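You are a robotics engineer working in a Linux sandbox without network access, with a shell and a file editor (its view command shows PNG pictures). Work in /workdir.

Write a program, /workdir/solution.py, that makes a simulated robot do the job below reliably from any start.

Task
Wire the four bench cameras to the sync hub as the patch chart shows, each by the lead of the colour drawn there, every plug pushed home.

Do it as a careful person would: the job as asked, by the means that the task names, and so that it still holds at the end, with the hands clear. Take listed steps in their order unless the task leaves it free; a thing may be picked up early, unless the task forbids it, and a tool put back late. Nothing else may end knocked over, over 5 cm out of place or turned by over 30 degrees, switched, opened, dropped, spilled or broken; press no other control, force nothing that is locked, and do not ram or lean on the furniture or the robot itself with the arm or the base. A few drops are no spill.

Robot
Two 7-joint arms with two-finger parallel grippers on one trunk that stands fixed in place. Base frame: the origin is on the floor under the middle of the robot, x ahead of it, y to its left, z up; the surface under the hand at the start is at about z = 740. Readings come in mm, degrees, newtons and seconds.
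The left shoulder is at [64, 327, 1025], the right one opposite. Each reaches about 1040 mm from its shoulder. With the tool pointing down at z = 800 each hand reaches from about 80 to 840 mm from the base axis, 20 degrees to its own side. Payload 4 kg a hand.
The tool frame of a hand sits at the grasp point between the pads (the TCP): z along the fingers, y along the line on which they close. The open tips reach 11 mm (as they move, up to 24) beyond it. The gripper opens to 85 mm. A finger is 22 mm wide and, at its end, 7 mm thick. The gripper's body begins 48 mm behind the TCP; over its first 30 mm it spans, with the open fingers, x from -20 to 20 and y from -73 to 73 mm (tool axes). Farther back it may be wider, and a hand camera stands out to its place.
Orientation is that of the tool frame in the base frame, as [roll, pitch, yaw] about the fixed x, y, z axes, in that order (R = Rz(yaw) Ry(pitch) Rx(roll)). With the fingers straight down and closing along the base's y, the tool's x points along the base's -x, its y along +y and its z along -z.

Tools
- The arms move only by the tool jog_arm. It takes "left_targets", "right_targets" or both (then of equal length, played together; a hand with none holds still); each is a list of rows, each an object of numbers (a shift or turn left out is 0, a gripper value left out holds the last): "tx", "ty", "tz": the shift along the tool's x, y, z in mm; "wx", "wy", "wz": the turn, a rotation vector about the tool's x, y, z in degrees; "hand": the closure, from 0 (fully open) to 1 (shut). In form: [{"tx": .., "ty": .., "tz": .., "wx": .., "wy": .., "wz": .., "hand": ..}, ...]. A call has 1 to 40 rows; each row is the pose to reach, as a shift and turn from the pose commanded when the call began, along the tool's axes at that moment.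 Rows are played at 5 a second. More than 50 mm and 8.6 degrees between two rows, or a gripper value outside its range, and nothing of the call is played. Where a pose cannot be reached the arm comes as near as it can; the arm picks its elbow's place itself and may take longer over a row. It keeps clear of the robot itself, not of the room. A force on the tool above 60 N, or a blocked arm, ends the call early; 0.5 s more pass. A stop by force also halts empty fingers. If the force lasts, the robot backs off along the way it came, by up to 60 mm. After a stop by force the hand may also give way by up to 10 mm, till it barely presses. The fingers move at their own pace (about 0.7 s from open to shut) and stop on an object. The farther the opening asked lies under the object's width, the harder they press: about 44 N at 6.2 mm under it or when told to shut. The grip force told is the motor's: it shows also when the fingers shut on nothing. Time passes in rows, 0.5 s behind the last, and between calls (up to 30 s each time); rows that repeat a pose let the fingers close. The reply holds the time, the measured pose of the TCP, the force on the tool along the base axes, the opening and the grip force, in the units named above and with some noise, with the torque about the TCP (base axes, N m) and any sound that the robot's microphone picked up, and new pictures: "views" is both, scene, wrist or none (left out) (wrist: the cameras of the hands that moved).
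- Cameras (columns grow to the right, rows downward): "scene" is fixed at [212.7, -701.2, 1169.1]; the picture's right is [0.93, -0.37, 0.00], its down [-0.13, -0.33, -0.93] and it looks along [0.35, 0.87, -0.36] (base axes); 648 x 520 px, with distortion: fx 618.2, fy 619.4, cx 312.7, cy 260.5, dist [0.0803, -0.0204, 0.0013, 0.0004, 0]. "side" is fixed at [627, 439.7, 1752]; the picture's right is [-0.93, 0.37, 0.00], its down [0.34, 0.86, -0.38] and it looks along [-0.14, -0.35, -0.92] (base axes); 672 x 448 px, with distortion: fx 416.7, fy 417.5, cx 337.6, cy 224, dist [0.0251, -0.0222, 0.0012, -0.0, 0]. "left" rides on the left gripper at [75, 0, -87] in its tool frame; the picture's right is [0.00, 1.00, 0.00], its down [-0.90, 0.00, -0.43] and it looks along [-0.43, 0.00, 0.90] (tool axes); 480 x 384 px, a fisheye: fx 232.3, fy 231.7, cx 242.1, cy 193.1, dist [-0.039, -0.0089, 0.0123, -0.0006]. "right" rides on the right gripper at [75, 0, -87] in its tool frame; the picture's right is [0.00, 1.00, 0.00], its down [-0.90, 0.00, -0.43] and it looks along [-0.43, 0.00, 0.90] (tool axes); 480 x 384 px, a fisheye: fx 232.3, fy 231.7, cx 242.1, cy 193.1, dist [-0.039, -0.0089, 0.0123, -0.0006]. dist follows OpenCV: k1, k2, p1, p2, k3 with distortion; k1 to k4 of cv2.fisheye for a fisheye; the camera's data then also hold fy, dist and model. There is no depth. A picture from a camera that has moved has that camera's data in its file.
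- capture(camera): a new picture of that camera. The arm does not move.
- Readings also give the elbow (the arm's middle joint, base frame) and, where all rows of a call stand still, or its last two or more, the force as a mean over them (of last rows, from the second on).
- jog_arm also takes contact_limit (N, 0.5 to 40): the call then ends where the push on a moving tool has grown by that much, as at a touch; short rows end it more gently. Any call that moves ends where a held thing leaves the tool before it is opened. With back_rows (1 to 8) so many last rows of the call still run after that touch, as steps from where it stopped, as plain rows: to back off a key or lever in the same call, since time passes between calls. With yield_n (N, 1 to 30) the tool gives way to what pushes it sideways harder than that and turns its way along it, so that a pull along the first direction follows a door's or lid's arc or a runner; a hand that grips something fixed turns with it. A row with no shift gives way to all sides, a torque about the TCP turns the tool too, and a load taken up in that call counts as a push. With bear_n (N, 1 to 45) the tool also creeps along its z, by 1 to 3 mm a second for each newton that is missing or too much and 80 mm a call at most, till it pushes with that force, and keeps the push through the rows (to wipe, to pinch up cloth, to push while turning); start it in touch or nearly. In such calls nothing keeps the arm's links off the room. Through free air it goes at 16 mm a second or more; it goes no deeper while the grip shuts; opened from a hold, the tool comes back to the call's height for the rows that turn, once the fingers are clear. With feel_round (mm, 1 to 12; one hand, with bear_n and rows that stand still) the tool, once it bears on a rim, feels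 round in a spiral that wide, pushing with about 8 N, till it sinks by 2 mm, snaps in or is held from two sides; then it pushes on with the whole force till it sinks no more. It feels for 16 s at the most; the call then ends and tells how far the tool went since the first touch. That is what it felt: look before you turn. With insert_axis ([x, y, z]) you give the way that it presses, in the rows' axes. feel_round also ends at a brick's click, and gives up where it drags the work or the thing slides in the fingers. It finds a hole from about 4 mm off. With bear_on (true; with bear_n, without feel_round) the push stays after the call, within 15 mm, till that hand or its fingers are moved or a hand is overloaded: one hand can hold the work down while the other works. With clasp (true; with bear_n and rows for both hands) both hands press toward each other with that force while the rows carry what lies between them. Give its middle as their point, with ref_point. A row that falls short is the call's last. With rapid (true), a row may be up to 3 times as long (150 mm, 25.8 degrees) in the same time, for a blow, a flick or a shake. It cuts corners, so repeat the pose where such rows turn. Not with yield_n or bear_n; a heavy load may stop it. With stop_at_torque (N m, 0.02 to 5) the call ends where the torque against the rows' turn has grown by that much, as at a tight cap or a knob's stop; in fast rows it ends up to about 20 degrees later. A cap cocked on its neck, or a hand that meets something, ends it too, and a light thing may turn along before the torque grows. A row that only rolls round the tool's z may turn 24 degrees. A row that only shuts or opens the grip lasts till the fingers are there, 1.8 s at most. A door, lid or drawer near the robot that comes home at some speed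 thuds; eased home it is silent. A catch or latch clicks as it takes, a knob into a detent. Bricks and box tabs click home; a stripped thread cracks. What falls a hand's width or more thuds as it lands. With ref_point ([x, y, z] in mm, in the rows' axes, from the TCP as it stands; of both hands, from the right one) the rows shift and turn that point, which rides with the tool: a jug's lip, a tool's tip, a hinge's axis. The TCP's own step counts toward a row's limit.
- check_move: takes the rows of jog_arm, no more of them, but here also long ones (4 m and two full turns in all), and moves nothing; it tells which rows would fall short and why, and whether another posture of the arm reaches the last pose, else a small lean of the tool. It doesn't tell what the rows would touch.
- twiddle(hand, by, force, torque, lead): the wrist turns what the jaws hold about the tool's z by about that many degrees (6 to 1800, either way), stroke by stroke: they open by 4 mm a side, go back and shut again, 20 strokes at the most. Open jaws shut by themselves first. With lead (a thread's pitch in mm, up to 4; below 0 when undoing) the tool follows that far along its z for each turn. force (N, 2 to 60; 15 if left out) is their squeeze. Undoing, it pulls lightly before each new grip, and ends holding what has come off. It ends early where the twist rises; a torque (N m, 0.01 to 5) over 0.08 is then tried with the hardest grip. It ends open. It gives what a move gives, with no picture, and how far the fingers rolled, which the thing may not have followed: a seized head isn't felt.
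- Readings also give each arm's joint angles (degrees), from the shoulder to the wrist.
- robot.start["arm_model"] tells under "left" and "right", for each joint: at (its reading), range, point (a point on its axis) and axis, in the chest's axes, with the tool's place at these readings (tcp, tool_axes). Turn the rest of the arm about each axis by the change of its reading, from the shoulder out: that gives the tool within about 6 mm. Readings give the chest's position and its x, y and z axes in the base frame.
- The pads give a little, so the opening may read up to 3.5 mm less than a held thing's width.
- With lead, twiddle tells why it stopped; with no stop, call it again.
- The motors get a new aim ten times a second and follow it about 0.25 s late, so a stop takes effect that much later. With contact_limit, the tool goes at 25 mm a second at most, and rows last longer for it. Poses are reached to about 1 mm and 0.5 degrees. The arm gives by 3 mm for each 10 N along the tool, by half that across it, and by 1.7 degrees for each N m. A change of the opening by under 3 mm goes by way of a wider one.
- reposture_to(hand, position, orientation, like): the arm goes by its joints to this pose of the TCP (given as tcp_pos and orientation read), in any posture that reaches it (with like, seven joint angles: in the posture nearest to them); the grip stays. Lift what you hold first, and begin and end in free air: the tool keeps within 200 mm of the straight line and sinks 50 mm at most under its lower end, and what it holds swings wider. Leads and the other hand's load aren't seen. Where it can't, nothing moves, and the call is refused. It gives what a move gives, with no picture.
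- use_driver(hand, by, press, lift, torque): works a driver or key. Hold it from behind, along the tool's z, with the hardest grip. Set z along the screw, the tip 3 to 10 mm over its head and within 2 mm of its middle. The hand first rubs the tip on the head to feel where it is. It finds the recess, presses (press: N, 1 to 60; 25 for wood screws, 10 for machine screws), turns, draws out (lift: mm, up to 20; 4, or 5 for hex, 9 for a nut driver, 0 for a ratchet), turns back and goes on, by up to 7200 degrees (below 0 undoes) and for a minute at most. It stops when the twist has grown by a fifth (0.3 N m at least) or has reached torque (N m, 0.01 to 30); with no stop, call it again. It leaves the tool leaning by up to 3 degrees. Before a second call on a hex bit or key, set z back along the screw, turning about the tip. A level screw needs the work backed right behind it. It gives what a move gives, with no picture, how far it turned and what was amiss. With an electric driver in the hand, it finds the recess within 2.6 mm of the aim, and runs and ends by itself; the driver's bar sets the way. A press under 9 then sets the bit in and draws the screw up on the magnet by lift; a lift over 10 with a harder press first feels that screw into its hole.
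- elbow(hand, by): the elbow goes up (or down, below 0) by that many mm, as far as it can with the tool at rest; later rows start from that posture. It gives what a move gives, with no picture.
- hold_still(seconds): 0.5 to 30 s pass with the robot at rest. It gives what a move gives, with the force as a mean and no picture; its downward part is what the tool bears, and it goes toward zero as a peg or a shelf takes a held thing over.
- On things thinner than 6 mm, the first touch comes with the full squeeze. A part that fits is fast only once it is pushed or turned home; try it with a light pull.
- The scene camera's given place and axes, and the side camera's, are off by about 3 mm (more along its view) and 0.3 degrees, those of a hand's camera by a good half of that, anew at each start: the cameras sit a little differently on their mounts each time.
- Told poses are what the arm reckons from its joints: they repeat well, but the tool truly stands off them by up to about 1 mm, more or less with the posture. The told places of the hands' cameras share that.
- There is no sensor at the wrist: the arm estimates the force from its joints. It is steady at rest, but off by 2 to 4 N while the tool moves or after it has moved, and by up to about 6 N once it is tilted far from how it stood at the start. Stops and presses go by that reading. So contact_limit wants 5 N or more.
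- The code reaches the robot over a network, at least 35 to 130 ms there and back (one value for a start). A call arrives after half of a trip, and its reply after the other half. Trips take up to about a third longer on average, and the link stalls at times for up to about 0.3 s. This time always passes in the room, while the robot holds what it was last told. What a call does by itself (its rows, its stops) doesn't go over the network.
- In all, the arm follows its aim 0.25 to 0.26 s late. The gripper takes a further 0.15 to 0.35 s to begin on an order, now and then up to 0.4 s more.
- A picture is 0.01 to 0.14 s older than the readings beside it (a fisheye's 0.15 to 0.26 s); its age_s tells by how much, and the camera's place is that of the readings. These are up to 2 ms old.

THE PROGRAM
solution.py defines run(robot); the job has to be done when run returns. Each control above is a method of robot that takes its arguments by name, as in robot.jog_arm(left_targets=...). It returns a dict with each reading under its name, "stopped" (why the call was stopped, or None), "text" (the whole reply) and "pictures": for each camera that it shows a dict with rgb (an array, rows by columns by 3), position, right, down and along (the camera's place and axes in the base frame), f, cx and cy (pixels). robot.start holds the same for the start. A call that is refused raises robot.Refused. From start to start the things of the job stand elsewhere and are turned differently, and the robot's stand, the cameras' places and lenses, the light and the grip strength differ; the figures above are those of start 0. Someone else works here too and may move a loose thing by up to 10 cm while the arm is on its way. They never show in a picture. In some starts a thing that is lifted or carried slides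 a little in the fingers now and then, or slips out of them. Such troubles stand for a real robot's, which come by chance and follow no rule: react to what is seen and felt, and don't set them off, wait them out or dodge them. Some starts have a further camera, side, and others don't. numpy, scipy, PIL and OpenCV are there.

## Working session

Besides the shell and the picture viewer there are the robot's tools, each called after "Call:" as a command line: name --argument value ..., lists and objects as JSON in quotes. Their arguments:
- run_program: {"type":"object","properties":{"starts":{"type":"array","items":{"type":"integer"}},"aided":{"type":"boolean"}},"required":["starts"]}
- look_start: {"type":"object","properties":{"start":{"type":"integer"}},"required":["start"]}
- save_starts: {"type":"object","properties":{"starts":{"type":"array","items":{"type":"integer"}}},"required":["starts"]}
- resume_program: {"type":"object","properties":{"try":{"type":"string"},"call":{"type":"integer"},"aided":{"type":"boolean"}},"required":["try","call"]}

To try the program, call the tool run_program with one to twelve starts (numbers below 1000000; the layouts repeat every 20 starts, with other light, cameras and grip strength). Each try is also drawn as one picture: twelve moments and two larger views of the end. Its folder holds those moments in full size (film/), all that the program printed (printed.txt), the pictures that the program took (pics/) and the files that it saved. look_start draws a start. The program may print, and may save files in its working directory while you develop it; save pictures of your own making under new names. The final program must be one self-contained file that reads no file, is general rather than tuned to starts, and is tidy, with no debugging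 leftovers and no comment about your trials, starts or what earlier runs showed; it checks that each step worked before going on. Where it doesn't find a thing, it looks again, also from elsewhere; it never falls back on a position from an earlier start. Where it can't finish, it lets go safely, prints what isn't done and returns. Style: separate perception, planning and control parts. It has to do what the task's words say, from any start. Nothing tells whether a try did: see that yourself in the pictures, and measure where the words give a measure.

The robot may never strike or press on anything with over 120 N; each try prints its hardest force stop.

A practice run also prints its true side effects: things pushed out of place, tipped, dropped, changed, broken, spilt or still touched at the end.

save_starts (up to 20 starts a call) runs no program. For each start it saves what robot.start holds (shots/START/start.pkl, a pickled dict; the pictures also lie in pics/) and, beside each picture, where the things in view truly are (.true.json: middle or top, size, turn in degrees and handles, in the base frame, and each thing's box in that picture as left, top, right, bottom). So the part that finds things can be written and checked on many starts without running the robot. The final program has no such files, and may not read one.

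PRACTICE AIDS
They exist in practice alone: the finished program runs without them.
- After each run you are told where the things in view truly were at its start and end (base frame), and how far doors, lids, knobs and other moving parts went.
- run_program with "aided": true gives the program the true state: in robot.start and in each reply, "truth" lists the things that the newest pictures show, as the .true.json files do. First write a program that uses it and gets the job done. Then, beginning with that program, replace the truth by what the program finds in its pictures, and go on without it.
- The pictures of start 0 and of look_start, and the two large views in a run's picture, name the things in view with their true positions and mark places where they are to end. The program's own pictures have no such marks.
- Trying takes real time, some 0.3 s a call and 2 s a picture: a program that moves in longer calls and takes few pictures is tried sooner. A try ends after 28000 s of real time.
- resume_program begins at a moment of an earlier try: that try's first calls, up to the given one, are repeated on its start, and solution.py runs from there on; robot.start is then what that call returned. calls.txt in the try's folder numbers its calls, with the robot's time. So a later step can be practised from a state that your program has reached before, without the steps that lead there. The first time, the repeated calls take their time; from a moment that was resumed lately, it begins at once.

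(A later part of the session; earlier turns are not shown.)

```bash
cd /workdir; cat parts/10_geometry.py parts/20_view.py parts/30_fixtures.py
```

```text
"""Wire the bench cameras to the sync hub as the patch chart shows.

Lengths are in mm, angles in degrees, forces in N; places are in the base frame.
"""
import itertools
import math
import re
from collections import Counter
from contextlib import suppress
from dataclasses import dataclass, replace
from functools import cached_property, lru_cache
from typing import NamedTuple

import cv2
import numpy as np
from scipy import ndimage
from scipy.optimize import least_squares, linear_sum_assignment
from scipy.sparse.csgraph import minimum_spanning_tree
from scipy.spatial import cKDTree
from scipy.spatial.transform import Rotation

# ======================================================================================
# Geometry and the sizes of the parts
# ======================================================================================

UP = np.array([0.0, 0.0, 1.0])
SIDES = {"left": 1, "right": -1}
TABLE_Z = 740.0
BENCH_DEPTH = 300.0  # from the fronts of the fixtures to the table's near edge

SOCKET_HEIGHT = 41.7
SOCKET_Z = TABLE_Z + SOCKET_HEIGHT
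PORT_COUNT, PORT_PITCH, PORT_SIZE = 6, 34.0, (12.8, 8.8)
FRAME_OUTER, FRAME_INNER = (25.8, 22.6), (18.4, 15.0)  # white frame round a camera's socket
LETTERS = "ABCD"
HUES = {"red": 2.0, "yellow": 48.0, "green": 134.0, "blue": 221.0}

# A plug's frame: origin in the middle of the body's front, x toward the nose, z up.
BODY_LENGTH, BODY_WIDTH, BODY_HEIGHT = 25.0, 15.0, 13.0
NOSE_LENGTH, BOOT_LENGTH, CABLE_RADIUS = 14.0, 14.0, 2.3
CABLE_LENGTH = 440.0  # between the boots
LEAD_LENGTH = CABLE_LENGTH + 2 * (BODY_LENGTH + BOOT_LENGTH)

CAMERA_IN_TOOL = np.array([75.0, 0.0, -87.0])
FINGER_REACH, FINGER_WIDTH, FINGER_THICKNESS, FULL_OPENING = 24.3, 22.0, 7.0, 85.0


def unit(v):
    v = np.asarray(v, float)
    return v / (np.linalg.norm(v, axis=-1, keepdims=True) + 1e-12)


def wrap(angle):
    return (angle + 180.0) % 360.0 - 180.0


def put(values, index, value):
    return (*values[:index], value, *values[index + 1:])


def turn(axes, angles):
    return Rotation.from_euler(axes, angles, degrees=True).as_matrix()


@dataclass
class Pose:
    """A place and the axes (columns) of a frame."""

    p: np.ndarray
    R: np.ndarray

    @staticmethod
    def level(p, yaw=0.0):
        return Pose(np.array(p, float), turn("z", yaw))

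    @property
    def yaw(self):
        return float(np.degrees(np.arctan2(-self.R[0, 1], self.R[1, 1])))

    def __matmul__(self, other):
        return Pose(self.world(other.p), self.R @ other.R)

    def inverse(self):
        return Pose(-self.p @ self.R, self.R.T)

    def world(self, points):
        return np.asarray(points, float) @ self.R.T + self.p

    def local(self, points):
        return (np.asarray(points, float) - self.p) @ self.R

    def shifted(self, x=0.0, y=0.0, z=0.0):
        return Pose(self.world([x, y, z]), self.R)

    def moved(self, by):
        return Pose(self.p + by, self.R)

    def gap(self, other):
        """Distance and angle to another pose."""
        angle = Rotation.from_matrix(self.R.T @ other.R).magnitude()
        return float(np.linalg.norm(self.p - other.p)), float(np.degrees(angle))

    def toward(self, other, share):
        spin = Rotation.from_matrix(self.R.T @ other.R).as_rotvec()
        return Pose(self.p + share * (other.p - self.p),
                    self.R @ Rotation.from_rotvec(share * spin).as_matrix())


def tool_axes(yaw, tilt):
    """Fingers down, leaning forward by tilt; the hand's camera looks toward yaw."""
    return turn("z", yaw) @ turn("y", 180.0 - tilt)


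def tool_for_camera(place, yaw, tilt):
    """The tool pose that puts the hand's camera at a place."""
    axes = tool_axes(yaw, tilt)
    return Pose(np.asarray(place, float) - axes @ CAMERA_IN_TOOL, axes)


def box_corners(xs, ys, zs):
    return np.array(list(itertools.product(xs, ys, zs)), float)


# ======================================================================================
# Perception: pictures
# ======================================================================================


class View:
    """One picture with its camera model; a hand's picture knows what the gripper hides."""

    def __init__(self, picture, tool=None, opening=FULL_OPENING):
        self.rgb = np.asarray(picture["rgb"], np.uint8)
        self.gray = self.rgb.astype(np.float32).mean(axis=2)
        u, _, vt = np.linalg.svd(np.array([picture[k] for k in ("right", "down", "along")], float))
        self.told = Pose(np.array(picture["position"], float), (u @ vt).T)
        self.pose = self.told
        self.focal = np.array([picture["f"], picture.get("fy", picture["f"])], float)
        self.centre = np.array([picture["cx"], picture["cy"]], float) - 0.5
        self.dist = np.array(picture.get("dist", np.zeros(5)), float)
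        self.fisheye = picture.get("model") == "fisheye"
        self.tool = tool
        rows, cols = np.indices(self.gray.shape)
        radius = np.hypot(cols - self.centre[0], rows - self.centre[1]) / self.focal[0]
        self.inside = ((radius < 1.02) | (not self.fisheye)).astype(np.float32)
        self.clear = self._clear_part(opening)

    def correct(self, mount):
        """Apply the camera's mounting error: a shift and a turn in its own axes."""
        spin = Rotation.from_rotvec(mount[3:], degrees=True).as_matrix()
        self.pose = self.told @ Pose(np.asarray(mount[:3], float), spin)
        return self

    def project(self, points):
        q = self.pose.local(points)
        x, y, z = q[..., 0], q[..., 1], q[..., 2]
        if self.fisheye:
            radius = np.hypot(x, y) + 1e-9
            angle = np.minimum(np.arctan2(radius, z), 1.5)
            scale = angle * np.polyval([*self.dist[3::-1], 1.0], angle * angle) / radius
            a, b = x * scale, y * scale
        else:
            k1, k2, p1, p2, k3 = self.dist
            x, y = (np.clip(v / np.maximum(z, 1e-3), -1.5, 1.5) for v in (x, y))
            r2 = x * x + y * y
            gain = 1 + r2 * (k1 + r2 * (k2 + r2 * k3))
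            a = x * gain + 2 * p1 * x * y + p2 * (r2 + 2 * x * x)
            b = y * gain + 2 * p2 * x * y + p1 * (r2 + 2 * y * y)
        return np.stack([a, b], axis=-1) * self.focal + self.centre

    @cached_property
    def _tint(self):
        """Hue, chroma and brightness, with the grey of the room taken as white."""
        rgb = cv2.GaussianBlur(self.rgb.astype(np.float32), None, 0.6)
        lit = rgb[(self.clear > 0) & (rgb.max(axis=2) < 252)]
        grey = np.median(lit[lit.mean(axis=1) >= np.percentile(lit.mean(axis=1), 40)], axis=0)
        hue, saturation, value = cv2.split(cv2.cvtColor(rgb / grey, cv2.COLOR_RGB2HSV))
        return hue, saturation * value, value

    def chroma(self, colour):
        """How much of a colour each pixel holds; unlike saturation it mixes evenly at edges."""
        hue, chroma, _ = self._tint
        return chroma * np.clip((30 - np.abs(wrap(hue - HUES[colour]))) / 12, 0, 1)

    def mask(self, colour):
        """From 0 to 1: whether a pixel has a colour, in light or in shade."""
        middle = 0.19 if colour == "green" else 0.31
        return np.clip((self.chroma(colour) / (self._tint[2] + 0.1) - middle) / 0.2 + 0.5, 0, 1)

    def other_leads(self, colour):
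        return sum(self.mask(other) for other in HUES if other != colour)

    @staticmethod
    def read(image, pixels):
        """Values of an image at pixel places of any shape; zero outside it."""
        pixels = np.asarray(pixels, np.float32)
        grid = pixels.reshape(-1, pixels.shape[-2], 2)
        values = cv2.remap(image, grid, None, cv2.INTER_LINEAR)
        return values.reshape(pixels.shape[:-1] + image.shape[2:])

    def sample(self, image, points):
        """Values of an image at points in the room, and whether the camera sees them."""
        pixels = self.project(points)
        return self.read(image, pixels), self.read(self.clear, pixels) > 0.99

    def _clear_part(self, opening):
        clear = self.inside.copy()
        if self.tool is not None:
            for corners in gripper_parts(opening):
                edges = np.linspace(corners[:, None], corners[None], 5).reshape(-1, 3)
                hull = cv2.convexHull(self.project(self.tool.world(edges)).astype(np.int32))
                cv2.fillConvexPoly(clear, hull, 0.0)
        return clear


def gripper_parts(opening):
    """Convex pieces, in the tool frame, that enclose the gripper as its camera sees it."""
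    half = opening / 2
    tip = FINGER_REACH + 3.0 - 13.0 * (opening / FULL_OPENING) ** 2
    parts = [box_corners((-40, 40), (-45, 45), (-110, -70)),
             box_corners((-22, 22), (-40, 40), (-80, -47))]
    for sign in (1, -1):
        pad = box_corners((-13, 13), (half - 2.5, half + 18), (tip - 45, tip))
        link = np.vstack([box_corners((-22, 22), (half - 2.5, half + 36), (tip - 50, tip - 36)),
                          box_corners((-22, 22), (4, 75), (-80, -52))])
        parts += [pad * [1, sign, 1], link * [1, sign, 1]]
    return parts


@dataclass
class Edges:
    """Points on the edges of a thing, each with the edge's way and a step to its bright side."""

    points: np.ndarray
    along: np.ndarray
    bright: np.ndarray

    @staticmethod
    def of(lines, spacing=2.0):
        """From lines given as (one end, other end, step to the bright side)."""
        rows = []
        for a, b, bright in np.array(lines, float):
            count = max(2, round(np.linalg.norm(b - a) / spacing))
            rows += [(p, unit(b - a), unit(bright)) for p in np.linspace(a, b, count)]
        return Edges(*np.array(rows).transpose(1, 0, 2))


class Sighting:
    """Where a picture shows the edges of a thing, looked for near where a pose puts them."""

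    def __init__(self, view, image, edges, pose, reach, clear=None):
        points = pose.world(edges.points)
        pixels = view.project(points)
        along = unit(view.project(points + 0.1 * edges.along @ pose.R.T) - pixels)
        bright = view.project(points + 0.1 * edges.bright @ pose.R.T) - pixels
        normals = along[:, ::-1] * [1, -1]
        normals *= np.sign((normals * bright).sum(axis=1, keepdims=True))

        steps = np.arange(-reach - 1.5, reach + 1.6, 0.25)
        across = pixels[:, None] + steps[:, None] * normals[:, None]
        profile = np.mean([view.read(image, across + k * along[:, None]) for k in (-1, 0, 1)], axis=0)
        slope = ndimage.gaussian_filter1d(profile, 2.5, axis=1, order=1, mode="nearest")[:, 5:-5]
        peak = slope.argmax(axis=1)
        inner = np.clip(peak, 1, slope.shape[1] - 2)
        before, top, after = (slope[np.arange(len(peak)), inner + k] for k in (-1, 0, 1))
        offset = steps[5 + inner] + 0.125 * (before - after) / np.minimum(before - 2 * top + after, -1e-9)

        visible = np.ones(len(peak), bool) if clear is None else view.read(clear, pixels) > 0.99
        good = visible & (peak == inner) & (top > 0)
        if good.any():
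            good &= top > 0.3 * np.percentile(top[good], 70)
        self.view, self.share = view, good.mean()
        self.points, self.normals = edges.points[good], normals[good]
        self.pixels = (pixels + offset[:, None] * normals)[good]

    def misses(self, pose):
        """By how many pixels the edges miss what was seen, with the thing at a pose."""
        return ((self.view.project(pose.world(self.points)) - self.pixels) * self.normals).sum(axis=1)

# ======================================================================================
# Perception: the hub, the cameras and the chart
# ======================================================================================


class Sketch:
    """A drawing of a flat face: u runs to the right and v up the face, from its origin."""

    STEP = 0.5

    def __init__(self, u_range, v_range, shade):
        self.u0, self.v1 = u_range[0], v_range[1]
        size = (int(np.ptp(v_range) / self.STEP), int(np.ptp(u_range) / self.STEP))
        self.image = np.full(size, shade, np.float32)

    def _patch(self, u, v, width, height):
        col = round((u - width / 2 - self.u0) / self.STEP)
        row = round((self.v1 - v - height / 2) / self.STEP)
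        return self.image[max(row, 0):row + round(height / self.STEP),
                          max(col, 0):col + round(width / self.STEP)]

    def box(self, u, v, width, height, shade):
        self._patch(u, v, width, height)[:] = shade

    def glyph(self, char, u, v, height, shade):
        canvas = np.zeros((160, 160), np.uint8)
        cv2.putText(canvas, char, (30, 125), cv2.FONT_HERSHEY_SIMPLEX, 4, 255, 18)
        x, y, w, h = cv2.boundingRect(canvas)
        patch = self._patch(u, v, height * (0.9 if char.isalpha() else w / h * 0.92), height)
        ink = cv2.resize(canvas[y:y + h, x:x + w], patch.shape[::-1], interpolation=cv2.INTER_AREA)
        patch += ink / 255.0 * (shade - patch)


class Pattern:
    """The look of a fixture, whose frame has x into its front, y to the left and z up.

    Each face is (sketch, x and z of its origin, its lean back from upright).
    """

    def __init__(self, faces, step):
        self.step = step
        rows, profile = [], []
        for sketch, (x, z), lean in faces:
            blurred = cv2.GaussianBlur(sketch.image, None, 0.5 * step / Sketch.STEP)
            stride = round(step / Sketch.STEP)
            rows.append(blurred[stride // 2::stride, stride // 2::stride])
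            v = sketch.v1 - (np.arange(len(rows[-1])) + 0.5) * step
            a = np.radians(lean)
            profile.append(np.stack([x + v * np.sin(a), 0 * v, z + v * np.cos(a)], axis=1))
        self.image, self.profile = np.vstack(rows), np.vstack(profile)
        self.first_y = -faces[0][0].u0 - step / 2

    def points(self, pose, extra=0):
        """The pattern's points at a pose, with so many more columns to each side."""
        columns = np.arange(-extra, self.image.shape[1] + extra)
        ys = self.first_y - columns * self.step
        return pose.world(self.profile[:, None] + ys[None, :, None] * np.array([0, 1.0, 0]))

    def match(self, views, pose, extra=0):
        """Correlation with the pictures for each sideways shift of the pose, left to right."""
        points = self.points(pose, extra)
        ones = np.ones_like(self.image)
        total, weight = 0.0, 0.0
        for view in views:
            shade, seen = view.sample(view.gray, points)
            seen = seen.astype(np.float32)
            shade = np.log(shade + 20) * seen
            n, sx, sxx, st, stt, sxt = (
                cv2.matchTemplate(a, b, cv2.TM_CCORR)[0].astype(float) for a, b in
                ((seen, ones), (shade, ones), (shade ** 2, ones), (seen, self.image),
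                 (seen, self.image ** 2), (shade, self.image)))
            n = np.maximum(n, 1.0)
            spread = np.abs((sxx - sx * sx / n + 1e-3 * n) * (stt - st * st / n + 1e-4 * n))
            share = (n / self.image.size) ** 2
            total = total + share * (sxt - sx * st / n) / np.sqrt(spread + 1e-9)
            weight = weight + share
        return total / np.maximum(weight, 0.7)

    def search(self, views, around, depth, width, yaws, count=1):
        """The best matches, as (score, pose), within a depth and a width of a pose."""
        extra = int(width / self.step)
        found = []
        for yaw in yaws:
            for x in np.arange(-depth, depth + 0.1, self.step):
                line = Pose.level(around.world([x, 0, 0]), around.yaw + yaw)
                scores = self.match(views, line, extra)
                peaks = np.flatnonzero(scores == ndimage.maximum_filter1d(scores, 15))
                for k in peaks[np.argsort(-scores[peaks])[:count]]:
                    found.append((scores[k], line.shifted(y=(extra - k) * self.step)))
        best = []
        for score, pose in sorted(found, key=lambda f: -f[0]):
            if len(best) < count and all(pose.gap(b)[0] > 50 for _, b in best):
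                best.append((score, pose))
        return sorted((self.polish(views, pose) for _, pose in best), key=lambda f: -f[0])

    def polish(self, views, pose):
        """Climb to the nearest best match."""
        best = self.match(views, pose)[0]
        for size in (1.0, 0.5, 0.25):
            moves = np.vstack([np.eye(3), -np.eye(3)]) * size * [self.step, self.step, 2.0]
            for _ in range(12):
                trials = [Pose.level(pose.world([x, y, 0]), pose.yaw + a) for x, y, a in moves]
                scores = [self.match(views, trial)[0] for trial in trials]
                if max(scores) <= best:
                    break
                best, pose = max(scores), trials[int(np.argmax(scores))]
        return best, pose


def port_offset(port, pitch=PORT_PITCH):
    """How far a port lies to the right of the middle of its row."""
    return (port - (PORT_COUNT + 1) / 2) * pitch


def hub_pattern():
    top, front = Sketch((-105, 105), (2, 86), 1.0), Sketch((-105, 105), (-18, 27), 0.8)
    top.box(-3, 59, 184, 32, 0.62)
    for port in range(1, PORT_COUNT + 1):
        u = port_offset(port)
        top.glyph(str(port), u, 16.5, 22, 0.15)
        front.glyph(str(port), u, 17.7, 13.5, 0.15)
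        front.box(u, 0, *PORT_SIZE, 0.1)
    return Pattern([(top, (0, 28), 90), (front, (0, 0), 0)], 3.0)


def camera_pattern(letter=None):
    """A camera's base, with one letter or with a blend of all."""
    faces = []
    for v_range, origin, lean, v, height in (((0, 36), (0, 21), 90, 16.5, 21.5),
                                             ((-40, 20), (0, 0), 0, -25, 16)):
        sketches = [Sketch((-28, 28), v_range, 0.0) for _ in letter or LETTERS]
        for sketch, char in zip(sketches, letter or LETTERS):
            sketch.glyph(char, 0, v, height, 1.0)
        sketch.image = np.mean([s.image for s in sketches], axis=0)
        faces.append((sketch, origin, lean))
    front = faces[1][0]
    front.box(0, 0, *FRAME_OUTER, 1.0)
    front.box(0, 0, *FRAME_INNER, 0.1)
    return Pattern(faces, 1.0 if letter else 2.0)


CHART_LEAN, CHART_Z, CHART_PORT_PITCH = 30.0, TABLE_Z + 157.0, 47.2
CHART_BOXES = (-151.5, -50.5, 50.5, 151.5)


def chart_pattern():
    """The chart's boxes, without its wiring; the origin is the middle of its row of ports."""
    sheet = Sketch((-204, 204), (-68, 196), 1.0)
    sheet.box(0, -22.5, 302, 69, 0.72)
    for port in range(1, PORT_COUNT + 1):
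        u = port_offset(port, CHART_PORT_PITCH)
        sheet.box(u, -1, 21, 14, 0.25)
        sheet.glyph(str(port), u, -23, 25, 0.1)
    for u in CHART_BOXES:
        sheet.box(u, 150.5, 84, 65, 0.1)
        sheet.box(u, 159, 30, 34, 0.55)
        sheet.box(u, 130, 70, 10, 0.45)
    return Pattern([(sheet, (0, 0), CHART_LEAN)], 4.0)


def chart_letter_pattern(letter):
    box = Sketch((-30, 30), (139, 181), 0.0)
    box.glyph(letter, 0, 159, 36, 1.0)
    return Pattern([(box, (0, 0), CHART_LEAN)], 2.0)


def assign_letters(views, poses, pattern_of):
    """Give each pose one of the letters; returns the poses by letter and the worst match."""
    patterns = [pattern_of(letter) for letter in LETTERS]
    scores = np.array([[max(pattern.match(views, pose.shifted(x=x), 2).max() for x in (-1.5, 0, 1.5))
                        for pattern in patterns] for pose in poses])
    rows, cols = linear_sum_assignment(-scores)
    return {LETTERS[c]: poses[r] for r, c in zip(rows, cols)}, scores[rows, cols].min()
```

```bash
cd /workdir; cat parts/40_calib.py parts/50_leads.py parts/60_plan.py
```

```text
def read_chart(views, chart):
    """The wiring that the chart draws, as {letter: (colour, port)}, or None if it isn't plain."""
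    boxes, worst = assign_letters(views, [chart.shifted(y=-u) for u in CHART_BOXES], chart_letter_pattern)
    lean = np.radians(CHART_LEAN)

    def colour_at(pose, heights):
        points = pose.world([[[v * np.sin(lean), y, v * np.cos(lean)] for v in heights]
                             for y in np.arange(-10, 10.1)])
        amounts = dict.fromkeys(HUES, 0.0)
        for view, colour in itertools.product(views, HUES):
            mask, seen = view.sample(view.mask(colour), points)
            amounts[colour] = max(amounts[colour], (mask * seen).mean())
        best = max(amounts, key=amounts.get)
        return best if amounts[best] > 0.06 else None

    ports = {colour_at(chart.shifted(y=-port_offset(port, CHART_PORT_PITCH)), range(8, 22)): port
             for port in range(1, PORT_COUNT + 1)}
    colours = {letter: colour_at(box, range(103, 116)) for letter, box in boxes.items()}
    if worst < 0.3 or set(colours.values()) != set(HUES) or not set(HUES) <= set(ports):
        return None
    return {letter: (colour, ports[colour]) for letter, colour in sorted(colours.items())}


# ======================================================================================
# Perception: how a hand's camera sits, and where the sockets are for that hand
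# ======================================================================================


def rectangle_lines(y, size, sign):
    """The sides of a rectangle on a fixture's front; bright outside (sign 1) or inside (-1)."""
    w, h = size[0] / 2, size[1] / 2
    return [line for s in (1, -1) for line in (
        ([0, y + s * w, 2 - h], [0, y + s * w, h - 2], [0, s * sign, 0]),
        ([0, y + 2 - w, s * h], [0, y + w - 2, s * h], [0, 0, s * sign]))]


def fixture_edges(name):
    if name == "hub":
        return Edges.of([line for port in range(1, PORT_COUNT + 1)
                         for line in rectangle_lines(-port_offset(port), PORT_SIZE, 1)], 3.0)
    return Edges.of(rectangle_lines(0, FRAME_OUTER, -1) + rectangle_lines(0, FRAME_INNER, 1))


def finger_edges():
    """The outline of the open pads as the hand's camera sees them, in the tool frame."""
    tip, far, near, end, inner, outer = 11.0, -11.0, 9.3, 10.1, 42.6, 49.8
    return Edges.of([line for s in (1, -1) for line in (
        ([far, s * inner, tip - 32], [far, s * inner, tip - 5], [0, -s, 0]),
        ([far + 5, s * inner, tip], [near - 3, s * inner, tip], [0, -s, 0]),
        ([near, s * (inner + 2), end], [near, s * (outer - 2), end], [0, 0, 1]),
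        ([11, s * outer, tip - 7], [11, s * outer, tip - 4], [0, s, 0]))], 0.8)


class Calibration:
    """Fits a hand camera's mounting error and the fixtures' poses to that hand's pictures.

    The open fingers tie the camera to the tool; the sockets, seen from several places, tie it to
    the bench. The poses are in the frame that this arm reckons in, so its own errors drop out.
    """

    RANGE = 290.0

    def __init__(self):
        self.mount = np.zeros(6)
        self.fixtures = {}

    def _shows(self, view, pose):
        offset = pose.local(view.pose.p)
        return np.linalg.norm(offset) < self.RANGE and abs(offset[1]) < 0.9 * abs(offset[0])

    def fit(self, views, rough):
        """Refine from rough fixture poses; returns the typical miss in pixels."""
        for name, pose in rough.items():
            near = [view.correct(self.mount) for view in views if self._shows(view, pose)]
            if near and name not in self.fixtures:
                pattern = hub_pattern() if name == "hub" else camera_pattern(name)
                self.fixtures[name] = Pose.level(pattern.polish(near, pose)[1].p, pose.yaw)
        names = list(self.fixtures)
        edges = {name: fixture_edges(name) for name in names}
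        backlit = np.max([view.gray for view in views], axis=0)
        start = np.concatenate([self.mount, [self.fixtures["hub"].p[2], 0, 0, 0]]
                               + [[*self.fixtures[n].p[:2], self.fixtures[n].yaw] for n in names])

        def unpack(values):
            for view in views:
                view.correct(values[:6])
            return {name: Pose.level([x, y, values[6]], yaw)
                    for name, (x, y, yaw) in zip(names, values[10:].reshape(-1, 3))}

        def misses(values, sightings, fingers):
            poses = unpack(values)
            bloom = dict(zip(("fingers", "hub", "camera"), values[7:10]))
            parts = [s.misses(poses[name]) + bloom.get(name, bloom["camera"]) for name, s in sightings]
            parts += [(s.misses(s.view.tool) + bloom["fingers"]) / np.sqrt(len(fingers)) for s in fingers]
            priors = [values[:3] * 0.1, values[3:6] * 0.5, [(values[6] - SOCKET_Z) * 0.2],
                      values[7:10] * 0.1, (values[15::3] - values[12]) * 0.3]
            return np.concatenate(parts + priors)

        for reach in (7, 4, 2, 2):
            poses = unpack(start)
            fingers = [Sighting(view, backlit, finger_edges(), view.tool, reach + 2) for view in views]
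            sightings = [(name, Sighting(view, view.gray, edges[name], poses[name], min(reach, 4), view.clear))
                         for name in names for view in views if self._shows(view, poses[name])]
            result = least_squares(misses, start, args=(sightings, fingers), loss="soft_l1", f_scale=0.3)
            start = result.x
        self.mount, self.fixtures = start[:6], unpack(start)
        return float(np.median(np.abs(result.fun)))


# ======================================================================================
# Perception: the leads
# ======================================================================================

TRACE_STEP = 5.0


def plug_pieces():
    """Convex pieces of a plug's coloured part: body, boot and the start of the cable."""
    angles = np.radians(np.arange(0, 360, 30))
    ring = np.stack([0 * angles, np.cos(angles), np.sin(angles)], axis=1)

    def cone(x0, r0, x1, r1):
        return np.vstack([ring * r0 + [x0, 0, 0], ring * r1 + [x1, 0, 0]])

    half, bevel = np.array([BODY_LENGTH, BODY_WIDTH, BODY_HEIGHT]) / 2, 1.0
    body = np.vstack([box_corners(*[(-h, h) for h in half - bevel * (1 - axis)]) for axis in np.eye(3)])
    end = -BODY_LENGTH - BOOT_LENGTH
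    return [body - [half[0], 0, 0], cone(-BODY_LENGTH, 4.8, end, 3.0),
            cone(end, CABLE_RADIUS, end - 8, CABLE_RADIUS)]


PLUG_PIECES = plug_pieces()
PLUG_FRONT = Edges.of([([0, -4, BODY_HEIGHT / 2], [0, 4, BODY_HEIGHT / 2], [-1, 0, 0])], 1.0)


def plug_distance(view, pose, pixels, pieces=None):
    """How many pixels lie between each pixel and a plug's outline; below zero inside it."""
    distances = []
    for piece in pieces or PLUG_PIECES:
        corners = view.project(pose.world(piece))
        hull = corners[cv2.convexHull(corners.astype(np.float32), returnPoints=False)[:, 0]]
        normals = unit(np.roll(hull, -1, axis=0) - hull)[:, ::-1] * [1, -1]
        distances.append((pixels @ normals.T - (hull * normals).sum(axis=1)).max(axis=-1))
    return np.min(distances, axis=0)


def plug_window(view, pose, rim):
    """The pixels of a box that holds a plug with a rim of so many mm, and that rim in pixels."""
    corners = view.project(pose.world(np.vstack(PLUG_PIECES)))
    rim = max(2.0, rim * view.focal[0] / np.linalg.norm(pose.p - view.pose.p))
    low, high = np.floor(corners.min(axis=0) - rim), np.ceil(corners.max(axis=0) + rim)
    return np.stack(np.meshgrid(np.arange(low[0], high[0] + 1), np.arange(low[1], high[1] + 1)), axis=-1), rim


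def match_plug(view, mask, pose, slack=0):
    """How well a colour mask fills a plug's outline and leaves its rim free, at best within so
    many pixels; returns that and the shift in pixels."""
    pixels, rim = plug_window(view, pose, 5.0)
    distance = plug_distance(view, pose, pixels)
    inside, around = distance < 0, (distance > 0.5) & (distance < rim + 0.5)
    weights = (inside / max(inside.sum(), 1) - around / around.sum()).astype(np.float32)
    size = np.array(weights.shape[::-1]) + 2 * slack
    window = cv2.warpAffine(mask, np.c_[np.eye(2), slack - pixels[0, 0]], tuple(size))
    _, score, _, place = cv2.minMaxLoc(cv2.matchTemplate(window, weights, cv2.TM_CCORR))
    return score, np.array(place, float) - slack


def shows_plug(views, colour, pose):
    """Whether a picture shows a plug of a colour at about a pose."""
    return any(match_plug(view, view.mask(colour) * view.clear, pose.shifted(x=x), 1)[0] > 0.4
               for view in views for x in (0, -6) if np.linalg.norm(view.pose.p - pose.p) < 560)


def fit_plug(view, colour, pose_of, values, stiffness=0.02):
    """Adjust the values that give a plug's pose till its outline fits the picture.

    Returns the values and how well the two then overlap, from 0 to 1.
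    """
    mask, first = view.mask(colour), np.array(values, float)
    open_to_view = view.inside * (view.other_leads(colour) < 0.15)
    fitted = np.r_[first, 0.0]
    for _ in range(2):
        pose = pose_of(fitted[:-1])
        pixels, rim = plug_window(view, pose, 4.0)
        near = plug_distance(view, pose, pixels, PLUG_PIECES[:2]) < rim
        pixels = pixels[near & (view.read(open_to_view, pixels) > 0.5)]
        if len(pixels) < 0.5 * near.sum():
            return first, 0.0
        seen = view.read(mask, pixels)

        def cover(v):
            return 0.5 - 0.5 * np.tanh((plug_distance(view, pose_of(v[:-1]), pixels) - v[-1]) / 0.9)

        fitted = least_squares(lambda v: np.r_[cover(v) - seen, (v[:-1] - first) * stiffness, v[-1]],
                               fitted, loss="soft_l1", f_scale=0.3, ftol=1e-4).x
    drawn = cover(fitted)
    return fitted[:-1], float(np.minimum(drawn, seen).sum() / np.maximum(drawn, seen).sum())


def plug_advance(view, colour, pose):
    """How far ahead of a pose the picture shows a plug's front edge; None if it shows none."""
    edge = Sighting(view, view.chroma(colour), PLUG_FRONT, pose, 10)
    if edge.share < 0.6:
        return None
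    here, ahead = np.median(edge.misses(pose)), np.median(edge.misses(pose.shifted(x=1)))
    return float(here / (here - ahead))


def along_strip(view, mask, pose, xs, half_width, height=0.0):
    """For places along a plug's axis, how many mm of a mask show within so far to its sides."""
    x, y = np.meshgrid(xs, np.arange(-half_width, half_width + 1))
    return view.sample(mask, pose.world(np.stack([x, y, 0 * x + height], axis=-1)))[0].sum(axis=0)


def plug_cover(view, colour, pose):
    """From 0 to 1: how much of a colour lies where the fingers would take a plug."""
    area = along_strip(view, view.mask(colour), pose, np.arange(-36, 12), 17).sum()
    return float(np.clip((area - 20) / 80, 0, 1))


def leads_across(view, colour, pose, half_width):
    """The places along a plug's body and nose where another lead shows so near to its axis."""
    xs = np.arange(-BODY_LENGTH - 1, NOSE_LENGTH)
    return xs[along_strip(view, view.other_leads(colour), pose, xs, half_width, BODY_HEIGHT / 2 + CABLE_RADIUS) > 1.5]


class BenchMap:
    """The part of the table in front of the fixtures; a place on it is (x, y, yaw) from the hub."""

    STEP = 2.0

    def __init__(self, hub):
        self.frame = Pose.level([*hub.p[:2], hub.p[2] - SOCKET_HEIGHT], hub.yaw)
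        self.cells = np.arange(-400, -1, self.STEP)[:, None] + 1j * np.arange(-590, 591, self.STEP)

    def place(self, pose):
        return tuple(map(round, [*self.frame.local(pose.p)[:2], wrap(pose.yaw - self.frame.yaw)]))

    def cell(self, pose):
        return complex(*self.frame.local(pose.p)[:2])

    def plug_at(self, place, height=BODY_HEIGHT / 2):
        return self.frame @ Pose.level([*place[:2], height], place[2])

    def points(self, height):
        return self.frame.world(np.stack(np.broadcast_arrays(self.cells.real, self.cells.imag, height), axis=-1))


def lead_cells(views, colour, bench, seated):
    """The bench's cells, as x + iy, that a lead lies over; it hangs down from its seated plugs."""
    from_sockets = [np.abs(bench.cells - bench.cell(pose)) for pose in seated]
    nearest = np.min(from_sockets + [np.full(bench.cells.shape, np.inf)], axis=0)
    points = bench.points(np.interp(nearest, [55, 175], [SOCKET_HEIGHT, CABLE_RADIUS]))
    amounts, seen = np.array([view.sample(view.chroma(colour), points) for view in views]).swapaxes(0, 1)
    best = np.argmax(seen / [np.linalg.norm(points - view.pose.p, axis=-1) for view in views], axis=0)
    amount = np.choose(best, amounts * seen).astype(np.float32)
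    pieces, _ = ndimage.label(ndimage.white_tophat(amount, 25) > 0.08, np.ones((3, 3)))
    return bench.cells[(pieces > 0) & (np.bincount(pieces.ravel())[pieces] > 30)]


def spread_over(cells, count):
    """So many of the cells, as far apart as can be."""
    chosen, distances = [], np.full(len(cells), np.inf)
    for _ in range(count):
        chosen.append(cells[distances.argmax()])
        distances = np.minimum(distances, np.abs(cells - chosen[-1]))
    return np.array(chosen)


def close_to(cells, others, distance):
    return cells[np.abs(cells[:, None] - others).min(axis=1, initial=np.inf) < distance]


def gaps_in(cells):
    """The middles of the short stretches where a lead doesn't show."""
    tree = cKDTree(np.c_[cells.real, cells.imag])
    links = minimum_spanning_tree(tree.sparse_distance_matrix(tree, 45.0)).tocoo()
    return (cells[links.row] + cells[links.col])[links.data > 5] / 2


def upper_leads(view, colours, bench):
    """Which of two leads hides the other at each of their crossings, from the table's near edge on."""
    def shown(lead, cell):
        return view.sample(view.chroma(colours[lead]), bench.frame.world([[cell.real, cell.imag, CABLE_RADIUS]]))[0]

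    cells = [lead_cells([view], colour, bench, []) for colour in colours]
    if not all(map(len, cells)):
        return []
    gaps = [close_to(gaps_in(cells[1 - upper]), cells[upper], 5) for upper in (0, 1)]
    hidden = [(gap.real, upper) for upper in (0, 1) for gap in gaps[upper]
              if not len(close_to(gaps[1 - upper], gap, 8)) or shown(upper, gap) > shown(1 - upper, gap)]
    return [upper for _, upper in sorted(hidden)]


def trace_cable(cells, place):
    """Points TRACE_STEP apart along a lead from the front of a plug at a place, as far as it shows."""
    heading, bends = np.radians(place[2] + 180), np.radians(np.arange(-40, 41, 4))
    course = list(complex(*place[:2]) + np.exp(1j * heading) * np.arange(0, BODY_LENGTH + BOOT_LENGTH, TRACE_STEP))
    for _ in range(int(LEAD_LENGTH / TRACE_STEP) - len(course)):
        ahead = (cells - course[-1]) * np.exp(-1j * (heading + bends))[:, None]
        on_line = np.exp(-(ahead.imag / 3) ** 2) * (ahead.real > 0) * np.clip(1.3 - ahead.real / 30, 0, 1)
        support = on_line.sum(axis=1) * np.cos(bends)
        if support.max() < 1:
            break
        heading += bends[support.argmax()]
        course.append(course[-1] + TRACE_STEP * np.exp(1j * heading))
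    return np.array(course)


def rear_place(cells):
    """A place from which to trace a lead that shows neither plug: just short of its rearmost bit."""
    rear = cells[cells.real.argmin()]
    return rear.real, rear.imag + BODY_LENGTH + BOOT_LENGTH, 90


def cable_offset(view, colour, pose):
    """How far to the left of a pose's axis the nearest cable of a colour runs; None if none does."""
    ys = np.arange(-20, 21)
    across = along_strip(view, view.mask(colour), pose @ Pose.level([0, 0, 0], 90), ys, 6) > 7
    strands, count = ndimage.label(across)
    return min((ys[strands == k + 1].mean() for k in range(count)), key=abs, default=None)


def find_plugs(view, colour, bench, seated=()):
    """The plugs of one colour that lie on the table, as (score, pose), best first."""
    mask = view.mask(colour) * view.clear
    for pose in seated:
        pixels = view.project(pose.world(np.vstack(PLUG_PIECES)))
        cv2.fillConvexPoly(mask, cv2.convexHull(pixels.astype(np.int32)), 0.0)
    points = bench.points(BODY_HEIGHT / 2)
    thickness = ndimage.distance_transform_edt(view.read(mask, view.project(points)) > 0.5) * bench.STEP
    thickness *= (np.linalg.norm(points - view.pose.p, axis=-1) < 560) & (bench.cells.real > -BENCH_DEPTH - 12)

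    def cable_behind(pose):
        return np.minimum(along_strip(view, mask, pose, np.arange(-60, -32), 12, -3.0) / 2, 1).mean()

    found = []
    for _ in range(6):
        cell = np.unravel_index(thickness.argmax(), thickness.shape)
        if thickness[cell] < 5.0:
            break
        middle = points[cell]
        thickness[np.linalg.norm(points - middle, axis=-1) < 20] = 0
        slack = int(12 * view.focal[0] / np.linalg.norm(middle - view.pose.p)) + 1
        poses = [Pose.level(middle, yaw).shifted(x=BODY_LENGTH / 2) for yaw in range(-180, 180, 12)]
        (score, shift), pose = max(((match_plug(view, mask, pose, slack), pose) for pose in poses),
                                   key=lambda trial: trial[0][0] + 0.3 * cable_behind(trial[1]))
        if score < 0.5:
            continue
        per_mm = view.project(middle + np.eye(3)[:2]) - view.project(middle)
        guess = [*(pose.p[:2] + np.linalg.solve(per_mm.T, shift)), pose.yaw]
        (x, y, yaw), overlap = fit_plug(view, colour, lambda v: Pose.level([*v[:2], middle[2]], v[2]), guess)
        if overlap > 0.7:
            found.append((overlap, Pose.level([x, y, middle[2]], yaw)))
    return distinct_plugs(found)


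def distinct_plugs(found):
    """Of finds, as (score, pose), the best of each group that lies on one spot."""
    kept = []
    for score, pose in sorted(found, key=lambda f: -f[0]):
        middle = pose.shifted(x=-BODY_LENGTH / 2)
        if all(middle.gap(other.shifted(x=-BODY_LENGTH / 2))[0] > 14 for _, other in kept):
            kept.append((score, pose))
    return kept


# ======================================================================================
# Planning: reach and grips
# ======================================================================================

ELBOW_ROOM = 530.0  # how far to the side of the hub an elbow may go
ZONE = 130.0  # how far beyond the hub's middle a hand may go
HOVER = 75.0  # how far above a plug a hand stops to look at it


class Reach:
    """Which tool poses an arm reaches with its elbow up, and how far out the elbow has to go."""

    def __init__(self, start, side):
        model = start["arm_model"][side]
        chest = Pose(np.array(start["chest position"], float), np.array(start["chest axes"], float).T)
        self.sign = SIDES[side]
        self.shoulder, elbow, wrist = chest.world(model["point"])[1::2]
        self.upper, self.fore = np.linalg.norm(elbow - self.shoulder), np.linalg.norm(wrist - elbow)
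        self.hand = np.linalg.norm(chest.world(model["tcp"]) - wrist)

    def elbow_out(self, tool):
        """The least distance of the elbow to the arm's own side; infinite if out of reach."""
        wrist = tool.world([0, 0, -self.hand])
        length = np.linalg.norm(wrist - self.shoulder)
        if not 270 < length < self.upper + self.fore - 22:
            return np.inf
        axis = (wrist - self.shoulder) / length
        along = (self.upper ** 2 - self.fore ** 2 + length ** 2) / (2 * length)
        up = unit(UP - axis * axis[2])
        swing = np.radians(np.arange(0, 71, 2.5))[:, None]
        elbows = self.shoulder + along * axis + np.sqrt(self.upper ** 2 - along ** 2) * (
            np.cos(swing) * up + np.sin(swing) * self.sign * np.cross(up, axis))
        forearm = unit(wrist - elbows) @ tool.R
        roll = np.degrees(np.arctan2(-self.sign * forearm[:, 1], -forearm[:, 0])) % 360
        within_limits = (roll > 10) & (roll < 220) & (forearm[:, 2] > np.cos(np.radians(110)))
        return (self.sign * elbows[within_limits, 1]).min(initial=np.inf)

    def reaches(self, hub, *tools):
        return all(self.elbow_out(tool) - self.sign * hub.p[1] < ELBOW_ROOM for tool in tools)


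class Obstacles:
    """The fronts of the fixtures and the plugs in their sockets, for a hand that comes from above."""

    def __init__(self, bench, camera_ys, seated_ys):
        columns = [(0, y, 70) for y in range(-112, 113, 8)]
        columns += [(x, y + side, top) for y in camera_ys for side in range(-32, 33, 8)
                    for x, top in ((0, 62), (25, 142))]
        columns += [(x, y + side, 49) for y in seated_ys for side in (-7, 7) for x in range(-48, 0, 8)]
        self.points = bench.frame.world([(x, y, z) for x, y, top in columns for z in range(top, 0, -10)])

    def clear_of(self, tool, opening):
        points = tool.local(self.points)
        depth = np.interp(points[:, 2], [-20, -5], [21, FINGER_WIDTH / 2 + 1])
        width = opening / 2 + np.interp(points[:, 2], [-48, -12, FINGER_REACH], [48, 28, FINGER_THICKNESS + 2])
        in_gripper = (np.abs(points[:, 0]) < depth) & (np.abs(points[:, 1]) < width)
        return not (in_gripper | (np.linalg.norm(points - CAMERA_IN_TOOL, axis=1) < 40)).any()


@dataclass(frozen=True)
class Grip:
    """How the fingers take a plug: leaning by tilt, and askew of it till they have closed."""

    tilt: float = 15.0
    askew: float = 0.0

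    @property
    def tool(self):
        """The tool's pose in the frame of the held plug, with the tips just off the table."""
        sin, cos = np.sin(np.radians(self.tilt)), np.cos(np.radians(self.tilt))
        back = 3.0 + 0.15 * abs(15 - self.tilt) + FINGER_REACH * sin + FINGER_WIDTH / 2 * cos
        up = 1.5 + FINGER_REACH * cos + FINGER_WIDTH / 2 * abs(sin) - BODY_HEIGHT / 2
        return Pose(np.array([-back, 0, up]), tool_axes(0, self.tilt))

    @property
    def opening(self):
        return 26.0 + 0.35 * abs(self.askew)

    def on(self, plug):
        """The tool's pose for taking a plug."""
        middle = plug.shifted(x=-BODY_LENGTH / 2)
        return Pose.level(middle.p, plug.yaw + self.askew).shifted(x=BODY_LENGTH / 2) @ self.tool

    def with_room(self, plug, obstacles, reach, bench):
        """This grip, or one turned askew as far as it takes to clear the obstacles; None if none does."""
        for grip in (self, *(replace(self, askew=askew) for askew in (0, 8, -8, 16, -16, 24, -24))):
            tool = grip.on(plug)
            if obstacles.clear_of(tool, grip.opening) and (grip is self or reach.reaches(bench.frame, tool)):
                return grip
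        return None
```

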